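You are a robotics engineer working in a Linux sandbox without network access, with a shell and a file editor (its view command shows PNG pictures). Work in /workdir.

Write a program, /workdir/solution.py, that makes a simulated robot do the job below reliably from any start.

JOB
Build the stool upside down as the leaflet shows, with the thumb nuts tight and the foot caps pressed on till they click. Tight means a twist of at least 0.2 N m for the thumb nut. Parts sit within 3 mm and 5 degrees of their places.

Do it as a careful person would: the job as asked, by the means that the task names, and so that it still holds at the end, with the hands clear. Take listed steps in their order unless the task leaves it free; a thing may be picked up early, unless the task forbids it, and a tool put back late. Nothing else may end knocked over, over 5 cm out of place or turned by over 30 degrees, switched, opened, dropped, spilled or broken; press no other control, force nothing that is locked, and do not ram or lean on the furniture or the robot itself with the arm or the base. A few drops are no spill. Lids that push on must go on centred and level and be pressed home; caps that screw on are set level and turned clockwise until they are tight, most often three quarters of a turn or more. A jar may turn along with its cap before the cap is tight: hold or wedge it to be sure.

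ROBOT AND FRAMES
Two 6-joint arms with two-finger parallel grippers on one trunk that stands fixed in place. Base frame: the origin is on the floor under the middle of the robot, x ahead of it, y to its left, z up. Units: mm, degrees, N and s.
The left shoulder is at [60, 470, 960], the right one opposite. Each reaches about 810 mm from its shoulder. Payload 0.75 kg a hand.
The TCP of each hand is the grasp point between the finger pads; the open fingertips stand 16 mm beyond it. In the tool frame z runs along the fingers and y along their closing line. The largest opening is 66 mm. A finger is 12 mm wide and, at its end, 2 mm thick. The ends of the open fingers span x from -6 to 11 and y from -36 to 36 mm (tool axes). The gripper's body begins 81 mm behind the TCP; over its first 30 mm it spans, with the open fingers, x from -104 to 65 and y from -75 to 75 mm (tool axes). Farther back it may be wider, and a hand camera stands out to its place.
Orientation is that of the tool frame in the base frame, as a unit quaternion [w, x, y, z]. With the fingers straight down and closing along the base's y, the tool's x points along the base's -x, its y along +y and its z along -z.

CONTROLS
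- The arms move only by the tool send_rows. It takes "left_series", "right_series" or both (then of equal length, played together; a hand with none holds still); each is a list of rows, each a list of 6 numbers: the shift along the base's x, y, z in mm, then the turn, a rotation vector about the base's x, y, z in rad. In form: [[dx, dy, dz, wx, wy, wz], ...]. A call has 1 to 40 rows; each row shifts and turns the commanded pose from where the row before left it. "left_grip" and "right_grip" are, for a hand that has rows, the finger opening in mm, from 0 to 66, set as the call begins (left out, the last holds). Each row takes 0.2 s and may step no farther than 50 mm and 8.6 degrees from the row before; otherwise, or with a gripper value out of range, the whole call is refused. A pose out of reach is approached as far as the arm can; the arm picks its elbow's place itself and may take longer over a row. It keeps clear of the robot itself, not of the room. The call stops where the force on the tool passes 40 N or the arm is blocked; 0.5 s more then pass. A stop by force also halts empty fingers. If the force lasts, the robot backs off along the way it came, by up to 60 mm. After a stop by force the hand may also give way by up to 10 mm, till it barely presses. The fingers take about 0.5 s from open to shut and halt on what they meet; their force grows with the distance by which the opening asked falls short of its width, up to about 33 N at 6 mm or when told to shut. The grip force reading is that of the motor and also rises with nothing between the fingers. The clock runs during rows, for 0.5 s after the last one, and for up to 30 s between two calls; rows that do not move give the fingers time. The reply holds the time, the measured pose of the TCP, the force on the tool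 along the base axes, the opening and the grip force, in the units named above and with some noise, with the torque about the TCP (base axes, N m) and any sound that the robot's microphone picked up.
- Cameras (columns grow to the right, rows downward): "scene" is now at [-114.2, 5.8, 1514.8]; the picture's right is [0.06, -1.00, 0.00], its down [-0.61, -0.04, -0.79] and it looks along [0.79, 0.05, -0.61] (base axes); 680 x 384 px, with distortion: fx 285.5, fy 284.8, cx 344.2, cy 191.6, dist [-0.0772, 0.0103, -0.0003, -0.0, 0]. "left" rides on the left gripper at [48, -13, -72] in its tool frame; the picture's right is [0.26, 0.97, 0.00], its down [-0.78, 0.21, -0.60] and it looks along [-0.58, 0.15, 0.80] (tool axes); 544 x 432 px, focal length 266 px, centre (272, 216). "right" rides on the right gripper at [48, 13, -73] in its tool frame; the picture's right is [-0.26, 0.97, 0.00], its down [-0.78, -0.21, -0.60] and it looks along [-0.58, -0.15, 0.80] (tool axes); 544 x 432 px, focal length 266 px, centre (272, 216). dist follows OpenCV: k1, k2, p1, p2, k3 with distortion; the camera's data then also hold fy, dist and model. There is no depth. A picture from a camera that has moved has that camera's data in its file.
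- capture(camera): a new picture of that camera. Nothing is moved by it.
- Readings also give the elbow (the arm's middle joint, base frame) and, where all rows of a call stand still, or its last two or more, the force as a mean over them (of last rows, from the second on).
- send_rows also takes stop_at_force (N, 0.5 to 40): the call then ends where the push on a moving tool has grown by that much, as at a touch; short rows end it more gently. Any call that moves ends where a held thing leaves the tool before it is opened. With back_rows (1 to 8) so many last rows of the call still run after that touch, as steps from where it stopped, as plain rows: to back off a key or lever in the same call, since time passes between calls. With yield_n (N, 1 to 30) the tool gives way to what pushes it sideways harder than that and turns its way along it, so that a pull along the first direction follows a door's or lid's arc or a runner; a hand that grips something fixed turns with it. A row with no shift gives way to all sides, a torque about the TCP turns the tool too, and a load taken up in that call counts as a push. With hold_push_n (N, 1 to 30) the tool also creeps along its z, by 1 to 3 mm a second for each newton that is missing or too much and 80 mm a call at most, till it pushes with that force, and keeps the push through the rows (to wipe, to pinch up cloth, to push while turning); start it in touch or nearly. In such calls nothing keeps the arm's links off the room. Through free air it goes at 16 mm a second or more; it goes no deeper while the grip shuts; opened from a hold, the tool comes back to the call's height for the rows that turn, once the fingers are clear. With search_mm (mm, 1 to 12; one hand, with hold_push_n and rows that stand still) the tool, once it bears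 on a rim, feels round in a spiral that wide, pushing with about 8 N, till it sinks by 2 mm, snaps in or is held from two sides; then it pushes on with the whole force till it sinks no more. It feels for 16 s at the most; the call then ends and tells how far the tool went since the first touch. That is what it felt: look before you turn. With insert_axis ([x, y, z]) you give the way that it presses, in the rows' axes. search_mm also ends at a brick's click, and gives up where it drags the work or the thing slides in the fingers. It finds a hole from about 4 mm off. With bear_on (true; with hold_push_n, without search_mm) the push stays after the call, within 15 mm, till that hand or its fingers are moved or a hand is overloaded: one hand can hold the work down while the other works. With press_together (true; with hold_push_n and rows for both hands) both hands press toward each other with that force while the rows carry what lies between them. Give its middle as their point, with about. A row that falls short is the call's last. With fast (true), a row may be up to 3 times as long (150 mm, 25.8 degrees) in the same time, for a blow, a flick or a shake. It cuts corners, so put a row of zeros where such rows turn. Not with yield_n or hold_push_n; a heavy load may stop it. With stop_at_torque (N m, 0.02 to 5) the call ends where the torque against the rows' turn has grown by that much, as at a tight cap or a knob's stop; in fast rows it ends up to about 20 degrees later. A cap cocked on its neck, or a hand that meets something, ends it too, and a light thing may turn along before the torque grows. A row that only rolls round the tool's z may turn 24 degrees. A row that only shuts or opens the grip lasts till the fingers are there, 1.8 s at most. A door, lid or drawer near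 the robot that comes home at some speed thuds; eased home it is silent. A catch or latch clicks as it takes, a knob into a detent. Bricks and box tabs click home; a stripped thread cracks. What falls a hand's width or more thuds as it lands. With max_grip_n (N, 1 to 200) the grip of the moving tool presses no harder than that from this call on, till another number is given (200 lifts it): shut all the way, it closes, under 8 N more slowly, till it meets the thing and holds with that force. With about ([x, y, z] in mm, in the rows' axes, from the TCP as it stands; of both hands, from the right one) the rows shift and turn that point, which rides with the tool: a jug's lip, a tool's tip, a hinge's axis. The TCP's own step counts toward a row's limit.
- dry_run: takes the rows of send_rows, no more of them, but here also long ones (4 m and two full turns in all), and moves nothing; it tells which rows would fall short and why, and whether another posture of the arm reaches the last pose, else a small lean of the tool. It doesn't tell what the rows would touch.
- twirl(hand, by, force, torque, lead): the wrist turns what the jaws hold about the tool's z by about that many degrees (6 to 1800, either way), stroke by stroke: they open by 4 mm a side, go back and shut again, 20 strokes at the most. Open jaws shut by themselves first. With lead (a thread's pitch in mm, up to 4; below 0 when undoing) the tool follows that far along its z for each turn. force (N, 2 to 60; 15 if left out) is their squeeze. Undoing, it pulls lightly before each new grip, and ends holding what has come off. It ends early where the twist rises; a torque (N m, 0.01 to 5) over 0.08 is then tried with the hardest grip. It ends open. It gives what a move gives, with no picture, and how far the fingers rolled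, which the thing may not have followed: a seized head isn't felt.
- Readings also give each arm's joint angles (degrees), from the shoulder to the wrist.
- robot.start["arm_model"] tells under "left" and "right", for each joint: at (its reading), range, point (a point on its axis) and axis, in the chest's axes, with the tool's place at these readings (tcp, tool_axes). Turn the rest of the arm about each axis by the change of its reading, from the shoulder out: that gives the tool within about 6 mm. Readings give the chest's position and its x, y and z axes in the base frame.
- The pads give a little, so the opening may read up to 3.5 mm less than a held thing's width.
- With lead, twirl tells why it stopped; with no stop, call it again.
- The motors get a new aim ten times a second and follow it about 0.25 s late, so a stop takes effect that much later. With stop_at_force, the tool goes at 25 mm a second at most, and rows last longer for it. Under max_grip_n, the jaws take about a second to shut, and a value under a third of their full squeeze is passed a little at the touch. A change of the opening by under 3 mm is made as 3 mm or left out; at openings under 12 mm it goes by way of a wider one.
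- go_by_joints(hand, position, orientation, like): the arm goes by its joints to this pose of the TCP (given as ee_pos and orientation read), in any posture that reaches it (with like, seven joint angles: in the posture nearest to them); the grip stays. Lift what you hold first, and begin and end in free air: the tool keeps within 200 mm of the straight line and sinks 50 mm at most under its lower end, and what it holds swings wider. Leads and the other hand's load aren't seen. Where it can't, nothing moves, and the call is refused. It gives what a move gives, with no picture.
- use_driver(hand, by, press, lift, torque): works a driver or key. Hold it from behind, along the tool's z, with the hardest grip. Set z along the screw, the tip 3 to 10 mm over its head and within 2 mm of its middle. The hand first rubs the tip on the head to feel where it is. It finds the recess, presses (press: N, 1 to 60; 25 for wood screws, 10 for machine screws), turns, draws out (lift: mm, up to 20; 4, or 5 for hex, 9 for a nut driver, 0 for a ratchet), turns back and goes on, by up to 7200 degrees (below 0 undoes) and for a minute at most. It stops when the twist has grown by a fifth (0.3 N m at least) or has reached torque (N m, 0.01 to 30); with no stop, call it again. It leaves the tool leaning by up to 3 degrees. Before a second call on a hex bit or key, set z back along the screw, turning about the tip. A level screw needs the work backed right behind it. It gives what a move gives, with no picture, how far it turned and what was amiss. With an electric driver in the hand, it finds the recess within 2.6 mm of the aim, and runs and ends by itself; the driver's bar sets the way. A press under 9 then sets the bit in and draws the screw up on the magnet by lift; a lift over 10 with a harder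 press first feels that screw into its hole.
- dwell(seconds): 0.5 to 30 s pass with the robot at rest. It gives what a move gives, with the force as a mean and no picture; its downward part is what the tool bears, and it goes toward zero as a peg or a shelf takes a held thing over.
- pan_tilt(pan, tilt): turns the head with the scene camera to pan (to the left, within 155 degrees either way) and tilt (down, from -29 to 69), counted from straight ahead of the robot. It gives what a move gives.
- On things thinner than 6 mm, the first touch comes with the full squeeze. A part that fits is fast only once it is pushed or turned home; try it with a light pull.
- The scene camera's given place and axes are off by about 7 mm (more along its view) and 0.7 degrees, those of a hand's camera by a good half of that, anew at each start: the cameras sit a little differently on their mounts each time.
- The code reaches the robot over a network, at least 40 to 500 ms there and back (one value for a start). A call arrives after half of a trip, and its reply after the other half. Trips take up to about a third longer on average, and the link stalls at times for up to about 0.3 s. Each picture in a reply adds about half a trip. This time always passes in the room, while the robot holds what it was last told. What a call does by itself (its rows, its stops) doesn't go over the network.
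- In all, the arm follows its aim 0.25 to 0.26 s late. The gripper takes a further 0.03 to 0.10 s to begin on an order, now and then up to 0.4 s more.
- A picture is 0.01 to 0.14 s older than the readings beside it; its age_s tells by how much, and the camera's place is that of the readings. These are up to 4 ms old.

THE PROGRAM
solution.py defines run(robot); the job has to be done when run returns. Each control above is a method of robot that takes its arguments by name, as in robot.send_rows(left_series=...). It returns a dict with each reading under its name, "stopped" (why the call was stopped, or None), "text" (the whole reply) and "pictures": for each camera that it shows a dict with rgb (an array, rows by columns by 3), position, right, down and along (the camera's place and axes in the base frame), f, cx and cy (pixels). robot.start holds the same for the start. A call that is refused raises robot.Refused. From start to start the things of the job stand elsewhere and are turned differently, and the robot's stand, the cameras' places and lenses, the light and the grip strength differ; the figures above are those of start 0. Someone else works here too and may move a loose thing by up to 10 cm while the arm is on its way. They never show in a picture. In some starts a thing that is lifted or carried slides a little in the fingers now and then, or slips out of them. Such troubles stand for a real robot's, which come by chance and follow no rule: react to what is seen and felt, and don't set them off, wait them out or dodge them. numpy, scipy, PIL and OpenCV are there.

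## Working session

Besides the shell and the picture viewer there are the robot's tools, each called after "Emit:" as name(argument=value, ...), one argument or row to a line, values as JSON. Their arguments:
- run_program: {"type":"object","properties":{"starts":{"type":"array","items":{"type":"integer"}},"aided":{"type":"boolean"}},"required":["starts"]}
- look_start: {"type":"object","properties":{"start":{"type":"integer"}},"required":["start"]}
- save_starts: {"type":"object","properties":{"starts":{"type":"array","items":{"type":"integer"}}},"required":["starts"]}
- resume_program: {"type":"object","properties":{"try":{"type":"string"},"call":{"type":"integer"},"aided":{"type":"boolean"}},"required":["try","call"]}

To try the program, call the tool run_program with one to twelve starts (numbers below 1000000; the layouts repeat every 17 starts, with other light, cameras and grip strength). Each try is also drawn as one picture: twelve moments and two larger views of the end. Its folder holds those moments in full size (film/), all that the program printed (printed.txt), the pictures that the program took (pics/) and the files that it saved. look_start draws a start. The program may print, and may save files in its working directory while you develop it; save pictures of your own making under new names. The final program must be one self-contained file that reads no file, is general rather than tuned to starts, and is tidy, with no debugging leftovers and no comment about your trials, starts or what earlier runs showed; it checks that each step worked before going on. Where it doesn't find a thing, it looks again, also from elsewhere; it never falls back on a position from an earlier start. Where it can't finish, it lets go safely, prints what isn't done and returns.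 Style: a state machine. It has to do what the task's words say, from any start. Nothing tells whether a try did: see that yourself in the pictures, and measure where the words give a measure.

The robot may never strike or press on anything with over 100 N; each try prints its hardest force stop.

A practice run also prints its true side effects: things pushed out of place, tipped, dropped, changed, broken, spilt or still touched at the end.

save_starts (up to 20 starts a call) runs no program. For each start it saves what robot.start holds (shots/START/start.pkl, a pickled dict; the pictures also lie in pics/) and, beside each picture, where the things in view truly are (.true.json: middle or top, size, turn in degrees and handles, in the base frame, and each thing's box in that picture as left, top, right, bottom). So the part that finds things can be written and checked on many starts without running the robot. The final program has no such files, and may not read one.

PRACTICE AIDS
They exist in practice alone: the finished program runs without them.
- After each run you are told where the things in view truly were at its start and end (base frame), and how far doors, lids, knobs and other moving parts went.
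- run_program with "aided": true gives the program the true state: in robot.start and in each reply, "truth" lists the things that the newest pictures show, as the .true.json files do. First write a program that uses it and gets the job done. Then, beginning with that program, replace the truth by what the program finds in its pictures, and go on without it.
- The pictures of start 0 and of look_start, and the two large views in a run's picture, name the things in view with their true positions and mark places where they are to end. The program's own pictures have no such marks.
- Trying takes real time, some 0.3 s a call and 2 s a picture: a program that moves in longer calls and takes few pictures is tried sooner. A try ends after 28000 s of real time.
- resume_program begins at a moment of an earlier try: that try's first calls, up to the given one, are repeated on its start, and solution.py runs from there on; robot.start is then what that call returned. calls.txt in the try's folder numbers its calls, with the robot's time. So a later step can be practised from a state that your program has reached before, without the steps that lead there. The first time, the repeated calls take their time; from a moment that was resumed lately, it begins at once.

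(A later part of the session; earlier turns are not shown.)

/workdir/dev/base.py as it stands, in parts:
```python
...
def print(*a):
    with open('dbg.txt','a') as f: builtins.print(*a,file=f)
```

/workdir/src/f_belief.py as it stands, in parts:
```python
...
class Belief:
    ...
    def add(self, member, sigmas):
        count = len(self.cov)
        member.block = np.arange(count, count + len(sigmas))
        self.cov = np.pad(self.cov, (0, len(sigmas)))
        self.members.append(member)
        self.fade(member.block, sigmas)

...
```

```bash
cd /workdir; for f in 1 2 3 4 5 6; do echo "## x$f"; cat dev/x$f.py; done; ls runs | tr '\n' ' '
```

```text
## x1
def run(robot):
    robot=Tap(robot); c=setup(robot,3); L,R=c.arms['left'],c.arms['right']
    swing(c,L,Pose(DOWN,[300,500,1060]))
    for P in (Pose(DOWN,[330,-60,1000]),Pose(about(2,-30)@DOWN,[330,-250,1020])):
        swing(c,R,P); c.look(R)
    leg=nearest(c,'leg',(481,-367)); grasp=Pose(DOWN,(0,0,130))
    pick(c,R,leg,grasp,45,60)
    c.line(R,R.place.shifted(Z*70),12); recheck(c,R)
    hole=Pose(None,PLATE_HOLE); goal=lambda up:c.seat.place*Pose(None,(-70,-70,42+up))
    F=lambda:leg.pose*hole
    c.line(R,goal(25)*F().inv,15); recheck(c,R)
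    save_state(c)
    for rep in range(4):
        c.line(R,goal(5)*F().inv,8); recheck(c,R,.5)
        dbg('RESULT',feel_in(c,R,F(),goal(-.5)))
        if rep<3: c.line(R,goal(25)*F().inv,8)
    save_state(c); showtruth(c)
    for d in (6,6,6,6):
        c.nudge(R,-d*Z,False,3); dbg('at',D((R.place*F()).minus(goal(-20))),R.pent_up(R.place.t))
    save_state(c); showtruth(c)
    c.grip(R,40); showtruth(c); R.load=0
    c.line(R,R.place.shifted(Z*80),10); showtruth(c)
    c.belief.hand_over(leg,c.seat,Pose(None,(-125,-125,22)),spread((2,2,2),1)); R.held=None; c.look(R); dbg(D(leg.pose.minus(Pose(None,(-125,-125,22)))))
    save_state(c)
## x2
def run(robot):
    robot=Tap(robot); c,L,R=patch(load_state('/workdir/runs/015_start3/states/60.pkl',robot))
    n=R.held; R.held=None; A=Pose(None,(0,0,14))
    # cap on a leg that stands on the table
    leg=nearest(c,'leg',(565,345)); cap=nearest(c,'cap',(349,544))
    swing(c,L,Pose(DOWN,[330,420,1000])); c.look(L)
    yaw=wrap(cap.place.yaw,90)
    pick(c,L,cap,yawed(cap,L,yaw,(0,0,14)),36,30)
    c.line(L,L.place.shifted(Z*40),10); recheck(c,L,2); c.line(L,L.place.shifted(Z*190),20)
    F=lambda:cap.pose; y0=cap.place.yaw
    goal=lambda up:Pose(about(2,y0+wrap(leg.place.yaw-y0,90)),leg.place((0,0,178+up)))
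    c.line(L,goal(30)*F().inv,15); recheck(c,L,2)
    c.line(L,goal(6)*F().inv,8); recheck(c,L); save_state(c)
    dbg('RESULT',feel_in(c,L,F(),goal(0),steps=7)); recheck(c,L,2); showtruth(c); save_state(c)
    for k in range(12):
        c.nudge(L,-6*Z,False,3); dbg('at',D((L.place*F()).minus(goal(0))),L.pent_up(L.place.t),L.force,L.width)
        if k%3==2: recheck(c,L,4); showtruth(c)
    c.aim_anew(L); c.grip(L,40); c.line(L,L.place.shifted(Z*50)); showtruth(c); save_state(c)
## x3
def run(robot):
    robot=Tap(robot); c,L,R=patch(load_state('/workdir/runs/008_start3/states/44.pkl',robot))
    leg=R.held; R.load,R.load_at=6.5,leg.pose((22,22,30))
    hole=Pose(None,PLATE_HOLE); goal=lambda up:c.seat.place*Pose(None,(-70,-70,42+up))
    F=lambda:leg.pose*hole
    c.line(R,goal(20)*F().inv,8); recheck(c,R,.5)
    c.line(R,goal(5)*F().inv,8); recheck(c,R,.5)
    dbg('RESULT',feel_in(c,R,F(),goal(-.5)))
    save_state(c); showtruth(c)
    for d in (5,5,5,5,5,5,5):
        c.nudge(R,-d*Z,False,3); dbg('at',D((R.place*F()).minus(goal(-20))),R.pent_up(R.place.t),R.force); recheck(c,R,1); dbg('   now',D((R.place*F()).minus(goal(-20))))
    save_state(c); showtruth(c)
    R.load=0; c.aim_anew(R); dbg('relaxed',D((R.place*F()).minus(goal(-20))))
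    c.grip(R,40); showtruth(c)
    c.line(R,R.place.shifted(Z*80),10); showtruth(c)
    c.belief.hand_over(leg,c.seat,Pose(None,(-125,-125,22)),spread((2,2,2),1)); R.held=None; c.look(R); dbg(D(leg.pose.minus(Pose(None,(-125,-125,22)))))
    save_state(c)
## x4
def run(robot):
    robot=Tap(robot); c=setup(robot,0); L,R=c.arms['left'],c.arms['right']
    swing(c,R,Pose(DOWN,[300,-500,1060])); swing(c,L,Pose(DOWN,[330,400,1060])); c.look(L)
    save_state(c)
    seat=c.seat
    for a,side,pull in ((L,1,25),(R,-1,35)):
        st=lambda:seat.place((-70,70*side,33))
        d=st()-a.shoulder; hd=heading(d); tilt=max(0,(np.linalg.norm(d[:2])-565)/3.4)
        r=about(2,hd)@about(1,-tilt)@DOWN
        swing(c,a,Pose(r,st()+Z*70-r[:,2]*40-unit(d*[1,1,0])*30)*GRIPF.inv,grip=24); c.look(a)
        c.line(a,Pose(r,st()+Z*40)*GRIPF.inv); c.look(a)
        c.line(a,Pose(r,st())*GRIPF.inv,10); c.look(a)
        c.settle(a,GRIPF,Pose(r,st()),spread((1,1,1),2))
        c.grip(a,0); dbg('gripped',a.width,a.squeeze,a.force); p0=a.place(GRIP); s0=seat.place
        for k in range(3):
            c.line(a,Pose(r,p0-X*pull*(k+1)/3)*GRIPF.inv,6,free=False); dbg('moved',a.place(GRIP)-p0,a.pent_up(a.place(GRIP)),a.force)
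            r_=robot.capture(camera='scene'); dbg([(t['centre'],t['yaw']) for t in r_['truth'] if 'seat' in t['name']])
        c.aim_anew(a); c.grip(a,24); moved=a.place(GRIP)-p0; moved[2]=0
        c.line(a,a.place.shifted(Z*50-X*10),10)
        seat.pose=seat.pose.shifted(moved); c.belief.loosen(seat,spread((5,5,0),0,4)); c.look(a); dbg('seat',seat.place.t,seat.place.yaw)
        swing(c,a,Pose(DOWN,[300,500*side,1060]))
        save_state(c)
## x5
def run(robot):
    robot=Tap(robot); c,L,R=patch(load_state('/workdir/runs/020_start0/states/46.pkl',robot))
    save_state(c)
    seat=c.seat
    for a,side,pull in ((R,-1,60),):
        st=lambda:seat.place((-70,70*side,33))
        d=st()-a.shoulder; hd=heading(d); tilt=max(0,(np.linalg.norm(d[:2])-565)/3.4)
        r=about(2,hd)@about(1,-tilt)@DOWN
        swing(c,a,Pose(r,st()+Z*70-r[:,2]*40-unit(d*[1,1,0])*30)*GRIPF.inv,grip=24); c.look(a)
        c.line(a,Pose(r,st()+Z*40)*GRIPF.inv); c.look(a)
        c.line(a,Pose(r,st())*GRIPF.inv,10); c.look(a)
        c.settle(a,GRIPF,Pose(r,st()),spread((1,1,1),2))
        c.grip(a,0); dbg('gripped',a.width,a.squeeze,a.force); p0=a.place(GRIP); s0=seat.place
        for k in range(3):
            c.line(a,Pose(r,p0-X*pull*(k+1)/3)*GRIPF.inv,6,free=False); dbg('moved',a.place(GRIP)-p0,a.pent_up(a.place(GRIP)),a.force)
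            r_=robot.capture(camera='scene'); dbg([(t['centre'],t['yaw']) for t in r_['truth'] if 'seat' in t['name']])
        c.aim_anew(a); c.grip(a,24); moved=a.place(GRIP)-p0; moved[2]=0
        c.line(a,a.place.shifted(Z*50-X*10),10)
        seat.pose=seat.pose.shifted(moved); c.belief.loosen(seat,spread((5,5,0),0,4)); c.look(a); dbg('seat',seat.place.t,seat.place.yaw)
        swing(c,a,Pose(DOWN,[300,500*side,1060]))
        save_state(c)
## x6
def wtruth(c):
    r=c.robot.capture(camera='scene'); dbg('TRUTH',[(t['centre'],t['tilt'],t['foot_top_z']) for t in r['truth'] if t['name']=='washer' and t['centre'][1]>-150])
def run(robot):
    robot=Tap(robot); c,L,R=patch(load_state('/workdir/runs/008_start3/states/9.pkl',robot))
    w=nearest(c,'washer',(390,-225))
    pick(c,R,w,yawed(w,R,0,(0,0,1)),32,30)
    c.line(R,R.place.shifted(Z*40),10); recheck(c,R)
    spot=Pose(w.pose.r*0+c.seat.place.r.T@w.place.r,(-100,-20,22)); F=lambda:w.pose
    c.line(R,(c.seat.place*spot).shifted(Z*30)*F().inv,15); recheck(c,R)
    c.line(R,(c.seat.place*spot).shifted(Z*3)*F().inv,8); recheck(c,R)
    let_go(c,R,c.seat,spot,32); wtruth(c); save_state(c)
    for yaw,tilt,press in ((0,0,1.5),(60,0,4),(0,15,1.5),(0,0,-.3)):
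        w.pose=Pose(about(2,w.pose.yaw),np.r_[w.pose.t[:2],22]); c.belief.loosen(w,spread((1,1,.1),.1),kept=0); c.look(R)
        g=yawed(w,R,yaw,(0,0,2.3+5*np.sin(np.radians(tilt))),tilt); tool=lambda up=0:(w.place*g*GRIPF.inv).shifted(Z*up)
        c.line(R,tool(25),grip=30); c.look(R); c.line(R,tool(4),8); c.look(R)
        c.settle(R,GRIPF,tool(3)*GRIPF,spread((.8,.8,1.5),.5))
        for k in range(8):
            h=(R.place(GRIP)-tool()(GRIP))[2]; pent=R.pent_up(R.place(GRIP)); dbg('h',h,'pent',pent,R.force)
            if pent[2]<-press and press>0 or press<0 and h<-press+.3: break
            c.nudge(R,-Z*(1.5 if press>0 else 1),False)
        before=R.place; c.grip(R,0); dbg('gripped',R.width,R.squeeze,D(R.place.minus(before)))
        c.belief.hand_over(w,R,R.place.inv*w.place,spread((1,1,1),1),GRIP); R.held=w
        c.line(R,R.place.shifted(Z*35),10); dbg('width',R.width); recheck(c,R,2); wtruth(c)
        if R.width<10: 
            c.grip(R,32); c.belief.hand_over(w,c.seat,spot,spread((4,4,.1),.1)); R.held=None; c.look(R); continue
        dbg('in hand',w.pose.t,w.place.lean)
        sp=Pose(about(2,(c.seat.place.inv*w.place).yaw),spot.t)
        c.line(R,(c.seat.place*sp).shifted(Z*2)*F().inv,8); let_go(c,R,c.seat,sp,32); wtruth(c)
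002_start1 003_start1 004_start0 004_start1 004_start2 004_start3 004_start4 004_start5 004_start6 004_start7 004_start8 005_start10 005_start11 005_start12 005_start13 005_start14 005_start15 005_start16 005_start9 006_start1 007_start3 007_start5 007_start6 007_start9 008_start3 009_start3 010_start3 011_start3 012_start3 013_start3 014_start3 015_start3 016_start3 017_start3 018_start3 019_start0 020_start0 021_start0 022_start3 023_start102 023_start103 023_start104 023_start107 023_start110 023_start112 023_start115 023_start118 
```

```bash
cd /workdir; cut -c1-190 runs/018_start3/dbg.txt | head -70; echo; grep -v "look\|follow" runs/017_start3/dbg.txt | cut -c1-190 | tail -48
```

```text
  45   59.1   follow r 4 miss [-0.02 -0.26 -0.02 -0.18  0.05  0.38] F [ -0.5   0.5 -10.8] 
  46   59.1   look r [-0.03  0.03 -0.15 -0.01 -0.   -0.01] seat 0.69 washer 1.00 washer 1.00 washer 0.97 leg 0.67 washer 0.84 nut 0.26
  46   59.1 slid [ 0.05 -0.    0.02 -0.    0.02 -0.01] w 16.0
  47   61.1   follow r 4 miss [-0.03 -0.12  0.21 -0.03 -0.36  0.25] F [ 0.5  0.7 -5.6] 
  48   61.1   look r [-0.   -0.03  0.   -0.02 -0.01 -0.  ] seat 0.79 washer 1.00 washer 0.97 leg 0.66 washer 0.68 nut 0.39
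  48   61.1 slid [ 0.01 -0.03  0.02  0.01  0.01  0.01] w 16.0
  48   61.1 feel 0 [ 1.26 -0.24  5.49  0.12 -0.29 -0.24] pent [-0.56  0.21 -0.45]
  49   62.5   nudge [-1.26  0.24 -1.8   0.    0.    0.  ] by [-2.71  2.79 -0.25] exp [-1.25  0.2  -1.55 -0.13  0.1  -0.05] got [-2.47  1.09 -2.65 -0.2   0.18  0.11]
  49   62.5 feel 1 [-1.22  0.85  2.84 -0.08 -0.11 -0.14] pent [-0.2   0.13 -0.01]
  50   63.5   nudge [ 1.22 -0.85 -0.74  0.    0.    0.  ] by [ 1.82 -2.35 -1.24] exp [ 1.18 -0.84 -0.63  0.03 -0.   -0.09] got [-0.35  0.   -0.36 -0.07  0.    0.33]
  50   63.5 feel 2 [-1.57  0.85  2.48 -0.14 -0.1   0.2 ] pent [ 0.97 -0.62 -0.64]
  51   64.6   nudge [ 1.57 -0.85 -0.59  0.    0.    0.  ] by [ 1.27 -0.8  -1.04] exp [ 1.54 -0.8  -0.43  0.06 -0.03 -0.2 ] got [ 2.27 -1.5  -0.61  0.    0.01 -0.02]
  51   64.6 feel 3 [ 0.7  -0.65  1.87 -0.14 -0.1   0.17] pent [-0.16  0.24 -0.84]
  52   65.6   nudge [-0.7   0.65 -0.35  0.    0.    0.  ] by [-3.25  2.25 -0.75] exp [-0.7   0.67 -0.22  0.06 -0.01 -0.35] got [-1.49  2.22 -0.79  0.1  -0.04 -0.01]
  52   65.6 feel 4 [-0.78  1.57  1.09 -0.04 -0.13  0.17] pent [-0.59 -0.98 -1.48]
  53   66.7   nudge [ 0.78 -1.57 -0.3   0.    0.    0.  ] by [ 3.33 -0.17  2.55] exp [ 0.8  -1.6  -0.21 -0.11  0.09 -0.12] got [ 0.27 -2.44 -1.05 -0.3   0.13 -0.12]
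  53   66.7 feel 5 [-0.51 -0.87  0.04 -0.34 -0.    0.05] pent [-0.24  0.13 -0.04]
  54   67.7   nudge [ 0.51  0.87 -0.3   0.    0.    0.  ] by [-1.29 -0.98 -1.95] exp [ 0.56  0.84 -0.15  0.16 -0.1  -0.  ] got [-0.34  0.14 -0.53  0.08  0.01  0.04]
  54   67.7 feel 6 [-0.85 -0.73 -0.5  -0.26  0.    0.09] pent [-0.16  0.53  0.07]
  55   68.7   nudge [ 0.85  0.73 -3.5   0.    0.    0.  ] by [ 1.55  5.18 -0.65] exp [ 0.78  0.75 -3.39 -0.2   0.14 -0.2 ] got [ 0.27 -0.23 -3.36 -0.27  0.14 -0.05]
  55   68.7 feel 7 [-0.58 -0.95 -3.85 -0.53  0.15  0.05] pent [ 0.33  1.1  -0.1 ]
  55   68.7 RESULT True
  55   68.7 === saved 55 
  56   68.7 TRUTH  leg [349.0, -53.0, 866.0] 3.0 0 [777.0, 956.0]
  57   70.2 at [-0.26 -0.09 11.8  -0.62  0.19  0.07] [-0.07  0.66  0.  ] [-2.1 -2.8 -7.3]
  58   70.2   look r [ 0.1  -0.05 -0.   -0.02  0.01 -0.01] seat 0.77 washer 0.93 washer 0.97 leg 0.65 washer 0.61 nut 0.28
  58   70.2 slid [-0.09  0.03 -0.06 -0.02 -0.05 -0.05] w 16.0
  58   70.2    now [-0.32  0.   11.85 -0.59  0.12  0.12]
  59   71.8 at [ 1.91  2.42 10.1  -0.29 -0.07 -0.  ] [0.2  1.08 0.02] [-0.4 -1.1 -5.5]
  60   71.8   look r [ 0.09  0.11  0.04  0.01 -0.02 -0.01] seat 0.81 washer 1.00 washer 0.85 leg 0.67 washer 0.71 nut 0.07
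  60   71.8 slid [ 1.2  -1.11  0.05  0.48  0.54 -0.  ] w 16.0
  60   71.8    now [ 0.2   1.1   9.12 -0.78  0.4   0.03]
  61   73.6 at [ 1.37  1.83  4.56 -0.75  0.4  -0.21] [ 0.11  0.89 -0.44] [ 0.8 -0.6 -5. ]
  62   73.6   look r [-0.06 -0.08 -0.07 -0.    0.01 -0.01] seat 0.79 washer 1.00 washer 0.97 leg 0.68 washer 0.58
  62   73.6 slid [ 0.64 -0.77 -0.03  0.32  0.27 -0.04] w 16.0
  62   73.6    now [ 0.36  0.81  3.9  -1.09  0.59 -0.08]
  63   75.2 at [ 0.37  0.91  0.82 -1.16  0.68 -0.06] [ 0.01  0.92 -1.8 ] [-1.4 -4.6  5.9]
  64   75.2   look r [-0.09  0.04 -0.03 -0.01 -0.   -0.01] seat 0.81 washer 0.97 washer 0.91 leg 0.68 washer 0.74
  64   75.2 slid [-0.05  0.13 -0.02 -0.06 -0.03  0.07] w 16.0
  64   75.2    now [ 0.24  0.71  1.07 -1.08  0.58 -0.08]
  65   76.9 at [-0.46 -0.11 -0.62 -1.12  0.63 -0.06] [ 0.73  2.12 -4.28] [-5.7 -8.3 13.5]
  66   76.9   look r [-0.2  -0.06 -0.09 -0.01  0.   -0.01] seat 0.81 washer 1.00 washer 0.97 leg 0.65 washer 0.68
  66   76.9 slid [-1.26  1.08 -0.03 -0.46 -0.55  0.02] w 16.0
  66   76.9    now [ 0.44  0.74  0.57 -0.59  0.09 -0.07]
  67   78.5 at [ 0.45  0.71  0.04 -0.46  0.04 -0.16] [ 1.16  2.58 -8.66] [ -5.9 -11.6  17.1]
  68   78.5   look r [-0.01 -0.13 -0.04 -0.02 -0.   -0.  ] seat 0.76 washer 1.00 washer 0.91 leg 0.66 washer 0.71
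  68   78.5 slid [-0.17  0.16 -0.06 -0.07 -0.1   0.02] w 16.0
  68   78.5    now [ 0.42  0.96  0.5  -0.36 -0.12 -0.11]
  69   80.2 at [ 1.05  1.52  0.56  0.01 -0.23 -0.17] [  1.46   2.49 -13.39] [ -8.1 -13.9  22.5]
  70   80.2   look r [-0.05  0.01 -0.02 -0.01 -0.01 -0.  ] seat 0.80 washer 1.00 washer 0.88 leg 0.67 washer 0.68
  70   80.2 slid [ 0.52 -0.55 -0.05  0.23  0.21 -0.01] w 16.0
  70   80.2    now [ 0.46  0.81  0.36 -0.25 -0.13 -0.09]
  70   80.2 === saved 70 
  71   80.2 TRUTH  leg [350.0, -52.0, 851.0] 3.0 0 [762.0, 940.0]
  72   81.6 relaxed [ 0.25  0.32  0.41 -0.32 -0.02 -0.15]
  74   83.1 TRUTH  leg [350.0, -52.0, 851.0] 3.0 0 [762.0, 940.0]
  75   86.7   follow r 13 miss [ 0.01 -0.16  0.06 -0.01  0.12  0.03] F [ 0.4 -1.4 -1.8] 
  76   86.7 TRUTH  leg [350.0, -52.0, 851.0] 3.0 0 [762.0, 940.0]
  77   86.7   look r [-0.1   0.16  0.11 -0.01  0.01  0.01] seat 0.75 washer 0.97 washer 0.97 washer 0.97 leg 0.55 washer 0.90 nut 0.91 nut 0.30
  77   86.7 [ 0.52  1.08  0.23 -0.08  0.11  0.03]
  77   86.7 === saved 77 

  85  114.3 slid [-0.11 -0.03  0.52  0.29  0.75  0.11] w 21.3
  85  114.3 === saved 85 
  85  114.3 feel 0 [-0.43 -0.95  5.12 -0.4   0.91 -0.52] pent [-0.   -0.01 -0.  ]
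  86  115.7   nudge [ 0.43  0.95 -1.65  0.    0.    0.  ] by [1.63 3.65 0.05] exp [ 0.24  0.97  0.    0.    0.   -0.03] got [ 0.21  0.45  0.49 -0.07  0.02  0.06]
  86  115.7 feel 1 [-0.22 -0.5   5.61 -0.47  0.94 -0.46] pent [0.07 0.27 0.  ]
  87  116.8   nudge [ 0.22  0.5  -9.61  0.    0.    0.  ] by [ -0.88  -0.9  -11.06] exp [ 0.02 -0.01 -9.29 -0.04 -0.13 -0.04] got [ 0.43  0.49 -8.91  0.01 -0.21  0.02]
  87  116.8 feel 2 [ 0.21 -0.01 -3.3  -0.46  0.72 -0.45] pent [-0.79  0.2  -1.25]
  87  116.8 RESULT True
  88  116.8 slid [-0.11  0.06  0.44 -0.19  0.68 -0.04] w 21.3
  89  116.8 TRUTH  washer [365.0, -37.0, 763.0] -89.0 0 [762.0, 764.0]
  89  116.8 TRUTH  cap [564.0, 345.0, 930.0] -5.0 2 [917.0, 942.0]
  89  116.8 TRUTH  nut [364.0, -37.0, 786.0] 110.0 0 [778.0, 795.0]
  89  116.8 === saved 89 
  90  118.6 at [ 1.18  0.46 -8.85 -0.22  0.93 -0.03] [0.01 0.   0.  ] [ 8.  -2.1  1.2] 21.3
  91  119.8 at [  1.32   0.67 -13.88  -0.23   0.77   0.12] [-0.04  0.02 -0.  ] [ 9.3 -2.6  0.8] 21.3
  92  121.0 at [  1.12   0.48 -17.3   -0.25   0.64   0.13] [-0.45  0.12 -0.6 ] [ 5.6 -2.6  1.1] 21.3
  93  121.0 slid [-0.12  0.03  0.22  0.04 -0.15 -0.02] w 21.3
  94  121.0 TRUTH  washer [365.0, -37.0, 763.0] -89.0 0 [762.0, 764.0]
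  94  121.0 TRUTH  cap [565.0, 346.0, 916.0] -5.0 1 [904.0, 929.0]
  94  121.0 TRUTH  nut [364.0, -37.0, 786.0] 110.0 0 [778.0, 795.0]
  95  123.1 at [  1.41   0.33 -20.6   -0.38   0.3    0.16] [-1.41  0.37 -1.96] [ 4.5 -1.3  3.5] 21.3
  96  124.3 at [  1.68   0.4  -20.78  -0.5   -0.35   0.18] [-0.78  0.21 -1.  ] [ 4.5 -1.5  7.9] 21.3
  97  125.5 at [  2.95   0.2  -21.16  -0.57  -0.95   0.19] [-1.75  0.42 -2.59] [ 2.5 -0.2 12.1] 21.3
  98  125.5 slid [ 0.07 -0.07 -0.31  0.25 -0.23  0.15] w 21.3
  99  125.5 TRUTH  washer [365.0, -37.0, 763.0] -89.0 0 [762.0, 764.0]
  99  125.5 TRUTH  cap [566.0, 346.0, 913.0] -5.0 1 [901.0, 925.0]
  99  125.5 TRUTH  nut [364.0, -37.0, 786.0] 110.0 0 [778.0, 795.0]
 100  127.4 at [  3.43  -0.13 -20.95  -1.02  -1.82  -0.03] [-1.82  0.47 -4.05] [ 2.3 -0.4 14.9] 21.3
 101  128.6     >> send_rows ['heard: snap']
 101  128.6 at [  4.    -0.15 -21.71  -1.13  -2.25   0.06] [-2.07  0.53 -9.35] [ 0.9 -0.9 17.8] 21.3
 102  129.9 at [  6.38  -0.33 -21.85  -1.22  -2.99   0.08] [ -3.87   0.89 -15.37] [ 1.8 -0.9 20.7] 21.3
 103  129.9 slid [ 0.5   0.05 -0.4  -0.43  0.58  0.44] w 21.3
 104  129.9 TRUTH  leg [524.0, 309.0, 830.0] 175.0 1 [740.0, 920.0]
 104  129.9 TRUTH  washer [365.0, -37.0, 763.0] -89.0 0 [762.0, 764.0]
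 104  129.9 TRUTH  cap [569.0, 345.0, 912.0] -5.0 1 [900.0, 925.0]
 104  129.9 TRUTH  nut [364.0, -37.0, 786.0] 110.0 0 [778.0, 795.0]
 105  131.7 at [  7.95  -0.58 -21.78  -0.94  -3.43  -0.33] [ -5.12   1.18 -20.94] [ 2.1 -0.2 25.6] 21.3
 106  132.9 at [  9.68  -0.69 -21.99  -1.07  -4.07  -0.3 ] [ -6.48   1.47 -26.93] [ 1.9 -0.9 29.2] 21.3
 107  134.2 at [ 12.6   -0.82 -22.33  -1.27  -4.97  -0.19] [ -7.66   1.8  -32.77] [ 4.2 -0.1 32.6] 21.3
 108  134.2 slid [ 1.44  0.13 -1.27 -0.03  5.5  -0.46] w 21.3
 109  134.2 TRUTH  leg [527.0, 309.0, 831.0] 175.0 3 [740.0, 923.0]
 109  134.2 TRUTH  washer [365.0, -37.0, 763.0] -89.0 0 [762.0, 764.0]
 109  134.2 TRUTH  cap [574.0, 345.0, 912.0] -5.0 2 [900.0, 925.0]
 109  134.2 TRUTH  nut [364.0, -37.0, 786.0] 110.0 0 [778.0, 795.0]
 113  138.8 TRUTH  washer [365.0, -37.0, 763.0] -89.0 0 [762.0, 764.0]
 113  138.8 TRUTH  cap [565.0, 346.0, 912.0] -5.0 0 [900.0, 924.0]
 113  138.8 TRUTH  nut [364.0, -37.0, 786.0] 111.0 0 [778.0, 795.0]
 113  138.8 === saved 113 
```

```bash
cd /workdir; grep -v "look" runs/022_start3/dbg.txt | cut -c1-170 | sed -n 20,90p
```

```text
  34   45.5 TRUTH [([330.0, 10.0, 763.0], 0, [762.0, 764.0])]
  34   45.5 === saved 34 
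  36   47.6   follow r 2 miss [ 0.01  0.28 -0.19 -0.05 -0.07 -0.03] F [0.8 1.5 1.3] 
  38   49.6   follow r 4 miss [ 0.02  0.07 -0.11 -0.03  0.02 -0.05] F [0.4 2.1 0.6] 
  39   49.6 h 3.821149472579691 pent [-0.37 -0.28 -1.22] [0.4 2.1 0.6]
  40   50.9 h 0.4314684437234746 pent [0. 0. 0.] [1.1 1.3 1.2]
  41   52.0 h 0.12464967893424728 pent [-0.    0.17 -0.  ] [0.8 2.5 8.9]
  42   53.0 h 0.01400647100876995 pent [ 0.07  0.12 -0.87] [ 0.5 -0.5  9.8]
  43   54.0 h 0.016586317174983378 pent [-0.16 -0.18 -2.7 ] [-0.6 -0.8 11. ]
  44   55.5 gripped 18.6 29.2 [ 0.3   1.51  0.05  0.42 -0.11 -0.08]
  45   57.5   follow r 6 miss [-0.03 -0.35 -0.17 -0.11 -0.19  0.11] F [ 1.2  2.6 -1.6] 
  45   57.5 width 18.6
  46   57.5 slid [-1.58  1.33  1.01 -0.35  1.79  0.  ] w 18.6
  47   57.5 TRUTH [([332.0, 14.0, 803.0], 1, [801.0, 804.0])]
  47   57.5 in hand [ 1.98 -0.32 17.35] 1.6349484906934388
  48   60.4   follow r 7 miss [-0.04  0.13  0.29  0.16  0.01 -0.1 ] F [ 0.1 -1.   1.4] 
  50   64.1   follow r 7 miss [-0.05 -0.3   0.4  -0.05 -0.26  0.19] F [-0.2 -0.6 -2.1] 
  51   64.1 left at [-1.94 -1.77 -0.81 -0.04  0.17  0.07]
  52   64.1 TRUTH [([329.0, 9.0, 763.0], 0, [762.0, 764.0])]
  54   69.8   follow r 20 miss [-0.14  0.37 -0.27  0.08  0.13  0.06] F [-0.5 -1.5  0.6] 
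  56   71.9   follow r 4 miss [-0.01  0.47 -0.21 -0.19  0.07 -0.13] F [-0.7 -2.4  1.1] 
  58   73.3   follow r 1 miss [-0.03 -0.11  0.07 -0.2  -0.06 -0.13] F [ 2.3  3.2 -1.5] 
  58   73.3   joints [-0.83  0.81  2.36  0.28 -0.02 -0.22] got [ 0.1   0.51  2.99  0.22 -0.18 -0.02]
  59   74.3   nudge [-0.93  0.3  -0.63  0.06  0.17 -0.2 ] by [-0.93  0.3  -0.48] exp [-0.92  0.31 -0.44  0.   -0.   -0.  ] got [-0.43  0.87  0.59  0.12 -0.03 -0.02]
  59   74.3 h 4.21728839641014 pent [0. 0. 0.] [ 3.   4.8 -1.7]
  60   75.3 h 4.364411700798314 pent [-0.03  0.17 -0.  ] [ 2.5  4.3 -1.1]
  61   76.4 h 2.775924547003683 pent [0. 0. 0.] [ 2.7  5.2 -0.6]
  62   77.4 h 2.565514571742142 pent [-0.02  0.01 -0.  ] [ 2.7  4.9 -1.7]
  63   78.5 h 2.6422461158309716 pent [-0.11  0.06 -0.  ] [ 2.7  4.7 -1.1]
  64   79.5 h 2.7159932845091816 pent [0.02 0.32 0.  ] [ 1.5  3.2 -0.1]
  65   80.5 h 2.659813745933093 pent [-0.01  0.01 -0.  ] [ 1.6  2.3 -0.5]
  66   81.6 h 2.776463764047321 pent [0.18 0.33 0.01] [ 0.9  2.1 -0.1]
  68   84.0 gripped 0.0 22.0 [-0.52  0.97  0.08  0.22  0.09 -0.02]
  69   86.1   follow r 6 miss [-0.04 -0.38  0.5  -0.12 -0.45 -0.06] F [-0.1 -0.1 -1.9] 
  69   86.1 width 0.0
  70   86.1 slid [-0.  0.  0.  0.  0.  0.] w 0.0
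  71   86.1 TRUTH [([329.0, 9.0, 763.0], 0, [762.0, 764.0])]
  75   94.0   follow r 21 miss [ 0.09  0.39  0.22 -0.01  0.38  0.15] F [-1.  -2.5  0.4] 
  77   96.0   follow r 4 miss [-0.09  0.36 -0.15  0.08  0.15 -0.18] F [-1.6 -3.7  1.4] 
  79   97.3   nudge [ 0.2   1.17  1.47  0.31 -0.13 -0.05] by [-1.4   1.17  0.97] exp [ 0.5   1.17  1.03  0.22 -0.08 -0.1 ] got [ 1.19  1.35  0.71  0.23 -0.12 -0.26]
  80   98.3   nudge [-0.99 -0.18  0.75  0.08 -0.01  0.21] by [-1.94  0.97  1.45] exp [-0.96 -0.07  0.24 -0.12  0.04 -0.13] got [-1.53  1.25 -0.03  0.11 -0.04  0.07]
  81   99.3   nudge [ 0.54 -1.43  0.78 -0.02  0.03  0.14] by [ 3.54 -1.78  6.73] exp [ 0.65 -1.15 -0.04 -0.29  0.03  0.25] got [ 0.89 -1.85  0.08 -0.41  0.1   0.06]
  81   99.3 h 2.298807006111815 pent [0. 0. 0.] [-0.7 -0.1 -1.4]
  82  100.4 h 2.3952754153660862 pent [0. 0. 0.] [-0.7 -0.3 -0.1]
  83  101.4 h 2.4955876385868123 pent [0. 0. 0.] [-1.  -3.1  0.9]
  84  102.5 h 2.6669183600117776 pent [0.09 0.36 0.03] [-1.6 -2.9  0.5]
  85  103.5 h 2.655213865755968 pent [0.18 0.69 0.05] [-1.5 -2.6  0.4]
  86  104.5 h 2.8125439069031017 pent [0.09 0.34 0.03] [-0.8 -0.8  1. ]
  87  105.6 h 2.7038321865544503 pent [ 0.11  0.52 -0.15] [-1.1 -2.7  0.5]
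  88  106.6 h 1.731388200645597 pent [ 0.24  0.84 -0.19] [-2.5 -2.   1.1]
  90  109.1 gripped 18.2 28.8 [ 0.27 -0.08 -0.3   0.11  0.14 -0.08]
  91  111.1   follow r 6 miss [-0.04 -0.15 -0.12  0.28  0.03 -0.18] F [ 1.6  0.5 -1.8] 
  91  111.1 width 18.2
  92  111.1 slid [-2.43  1.5   0.68 -0.3   4.25  0.02] w 18.2
  93  111.1 TRUTH [([330.0, 12.0, 800.0], 1, [799.0, 802.0])]
  93  111.1 in hand [ 3.38 -0.35 17.65] 4.443300764973897
  94  113.6     >> send_rows ['stopped in row 8 (right hand): the held thing left the tool; the commanded pose is now the measured one']
  94  113.6   follow r 7 miss [-0.01 -0.04  0.02  0.12 -0.26 -0.1 ] F [1.  0.9 2.5] stopped in row 8 (right hand): the held thing left the tool; the commanded pose is now
  97  118.1   follow r 7 miss [-0.05 -0.15 -0.08  0.33  0.17 -0.19] F [-0.5 -1.6 -1.6] 
  98  118.1 left at [ 1.27  3.18 -0.26 -0.    0.09 -0.73]
  99  118.1 TRUTH [([332.0, 15.0, 763.0], 0, [762.0, 764.0])]
 101  121.2   follow r 7 miss [ 0.03  0.21 -0.   -0.27  0.13  0.34] F [-4.3 -5.9  0.1] 
 103  123.2   follow r 4 miss [-0.03  0.21  0.34 -0.02  0.02  0.11] F [-2.1 -2.8  2.6] 
 105  124.7   follow r 1 miss [-0.08  0.29 -0.46  0.1   0.23 -0.1 ] F [-3.1 -5.7 -0.3] 
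 105  124.7   joints [ 1.47  2.3   2.65  0.47 -0.18  0.09] got [ 2.2   2.74  2.13  0.49 -0.11  0.06]
 105  124.7 h 2.4819312302014396 pent [0. 0. 0.] [-3.1 -5.7 -0.3]
 106  125.7 h 2.0453420126059427 pent [-0.26 -0.52 -0.24] [-1.9 -3.9  1.6]
 107  126.7 h 1.539165255975604 pent [-0.15 -0.06 -0.36] [-1.8 -3.9  0.9]
 108  127.8 h 1.256039844924544 pent [-0.15 -0.27 -0.87] [-0.9 -2.7  1.4]
 109  128.8 h 0.2549421164517298 pent [-0.1  -0.18 -0.59] [-3.1 -4.6  1.8]
 110  130.2 gripped 19.0 29.2 [ 0.62  0.75  0.03  0.21 -0.12 -0.01]
```

```bash
cd /workdir; python3 - <<'E'
import pickle
T=pickle.load(open('dev/truth.pkl','rb'))
seen=set()
for t in T[3]:
    if t['name'] not in seen: seen.add(t['name']); print({k:v for k,v in t.items() if k!='box'})
for l in range(17):
    from collections import Counter
    c=Counter(t['name'] for t in T[l]); print(l,[ (t['centre'],t['yaw']) for t in T[l] if 'seat' in t['name'] or 'leaf' in t['name']],c['thumb nut'],c['foot cap'],c['washer'],[k for k in c if k not in ('stool seat','gold stool leg','tie strap','foot cap','thumb nut','washer')])
E
cat dev/topview.py; cat dev/mktruth2.py
```

```text
{'name': 'stool seat', 'centre': [430.0, 37.0, 761.0], 'size': [300.0, 300.0, 42.0], 'yaw': -87.0, 'tilt': 0, 'foot_top_z': [740.0, 782.0]}
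{'name': 'tie strap', 'centre': [382.0, 334.0, 756.0], 'size': [170.0, 24.0, 5.0], 'yaw': -89.0, 'tilt': 0, 'foot_top_z': [754.0, 759.0]}
{'name': 'gold stool leg', 'centre': [522.0, 309.0, 829.0], 'size': [96.0, 96.0, 178.0], 'yaw': 175.0, 'tilt': 0, 'foot_top_z': [740.0, 918.0]}
{'name': 'washer', 'centre': [390.0, -175.0, 759.0], 'size': [20.0, 20.0, 2.0], 'yaw': -90.0, 'tilt': 0, 'foot_top_z': [758.0, 760.0]}
{'name': 'thumb nut', 'centre': [440.0, -426.0, 748.0], 'size': [26.0, 26.0, 17.0], 'yaw': 72.0, 'tilt': 0, 'foot_top_z': [740.0, 757.0]}
{'name': 'foot cap', 'centre': [349.0, 544.0, 752.0], 'size': [22.0, 22.0, 24.0], 'yaw': -31.0, 'tilt': 0, 'foot_top_z': [740.0, 764.0]}
0 [([608.0, 68.0, 761.0], 87.0)] 3 3 4 []
1 [([430.0, 100.0, 761.0], -92.0)] 4 3 4 []
2 [([550.0, 50.0, 761.0], -90.0)] 4 3 4 []
3 [([430.0, 37.0, 761.0], -87.0)] 3 2 4 []
4 [([499.0, -70.0, 761.0], -86.0)] 3 2 4 []
5 [([450.0, 100.0, 761.0], -90.0)] 3 2 4 []
6 [([422.0, 26.0, 761.0], -2.0)] 3 2 4 []
7 [([461.0, 42.0, 761.0], -90.0)] 3 2 4 []
8 [([485.0, -12.0, 761.0], -86.0)] 4 4 4 ['washer board']
9 [([508.0, -26.0, 761.0], -177.0)] 3 2 4 []
10 [([501.0, 29.0, 761.0], -173.0)] 3 2 4 []
11 [([504.0, -69.0, 761.0], 177.0)] 4 3 2 []
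12 [([457.0, -22.0, 761.0], -176.0)] 3 2 4 []
13 [([500.0, -50.0, 761.0], -90.0)] 3 2 4 []
14 [([528.0, -59.0, 761.0], -83.0)] 3 2 4 []
15 [([513.0, -53.0, 761.0], 1.0)] 3 2 4 []
16 [([450.0, 100.0, 761.0], -90.0)] 4 4 4 ['strap rest', 'washer board']
import pickle,glob,numpy as np,cv2,re
def proj(p,X):
    d=X-p['position']; R=np.array([p['right'],p['down'],p['along']]); c=d@R.T
    x=c[...,0]/c[...,2];y=c[...,1]/c[...,2]
    if 'dist' in p:
        k1,k2,p1,p2,k3=p['dist'];r2=x*x+y*y;s=1+k1*r2+k2*r2*r2+k3*r2**3
        x,y=x*s+2*p1*x*y+p2*(r2+2*x*x),y*s+p1*(r2+2*y*y)+2*p2*x*y
    return np.stack([p['f']*x+p['cx'],p.get('fy',p['f'])*y+p['cy']],-1)
if __name__=='__main__':
  tiles={}
  for d in glob.glob('runs/00[45]_start*'):
    s=int(d.split('start')[1]); L=pickle.load(open(d+'/log.pkl','rb')); p=L[-1][1]['pictures']['scene']
    k=3.0
    xs=np.arange(1000,80,-k);ys=np.arange(750,-750,-k);X,Y=np.meshgrid(xs,ys,indexing='ij')
    uv=proj(p,np.stack([X,Y,0*X+740],-1)).astype('f')
    im=cv2.remap(p['rgb'],uv[...,0],uv[...,1],cv2.INTER_LINEAR)
    P=lambda x,y:(int((750-y)/k),int((1000-x)/k))
    for sg in(1,-1): cv2.circle(im,P(60,470*sg),int(590/k),(255,255,0),1)
    for x in(200,300): cv2.line(im,P(x,750),P(x,-750),(0,255,255),1)
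    cv2.putText(im,str(s),(5,20),0,.7,(255,0,0),2); tiles[s]=im
  ims=[tiles[s] for s in sorted(tiles)]; ims.append(ims[0]*0)
  for j in range(2):
    cv2.imwrite(f'v/top{j}.png',np.vstack([np.hstack(ims[j*9+i*3:j*9+i*3+3]) for i in range(3)])[...,::-1])
exec(open('/workdir/dev/lib.py').read())
from collections import Counter
T=pickle.load(open('dev/truth.pkl','rb'))
for d in sorted(glob.glob('runs/023_*')):
    s=int(d.split('start')[1])%17
    for f in glob.glob(d+'/pics/*.true.json'):
        for t in json.load(open(f))['things']:
            if not any(k['name']==t['name'] and np.abs(np.subtract(k['centre'],t['centre'])).max()<4 for k in T[s]): T[s].append(t)
    for _,n,kw,r in calls(d[5:]):
        for t in r.get('truth') or []:
            if not any(k['name']==t['name'] and np.abs(np.subtract(k['centre'],t['centre'])).max()<4 for k in T[s]): T[s].append(t)
    print(s,dict(Counter(t['name'][-6:] for t in T[s])))
pickle.dump(T,open('dev/truth.pkl','wb'))
seen=set()
for s in T:
    for t in T[s]:
        if t['name'] not in seen and not any(k in t['name'] for k in('seat','leg','tie','cap','nut')): seen.add(t['name']); print(s,t)
```

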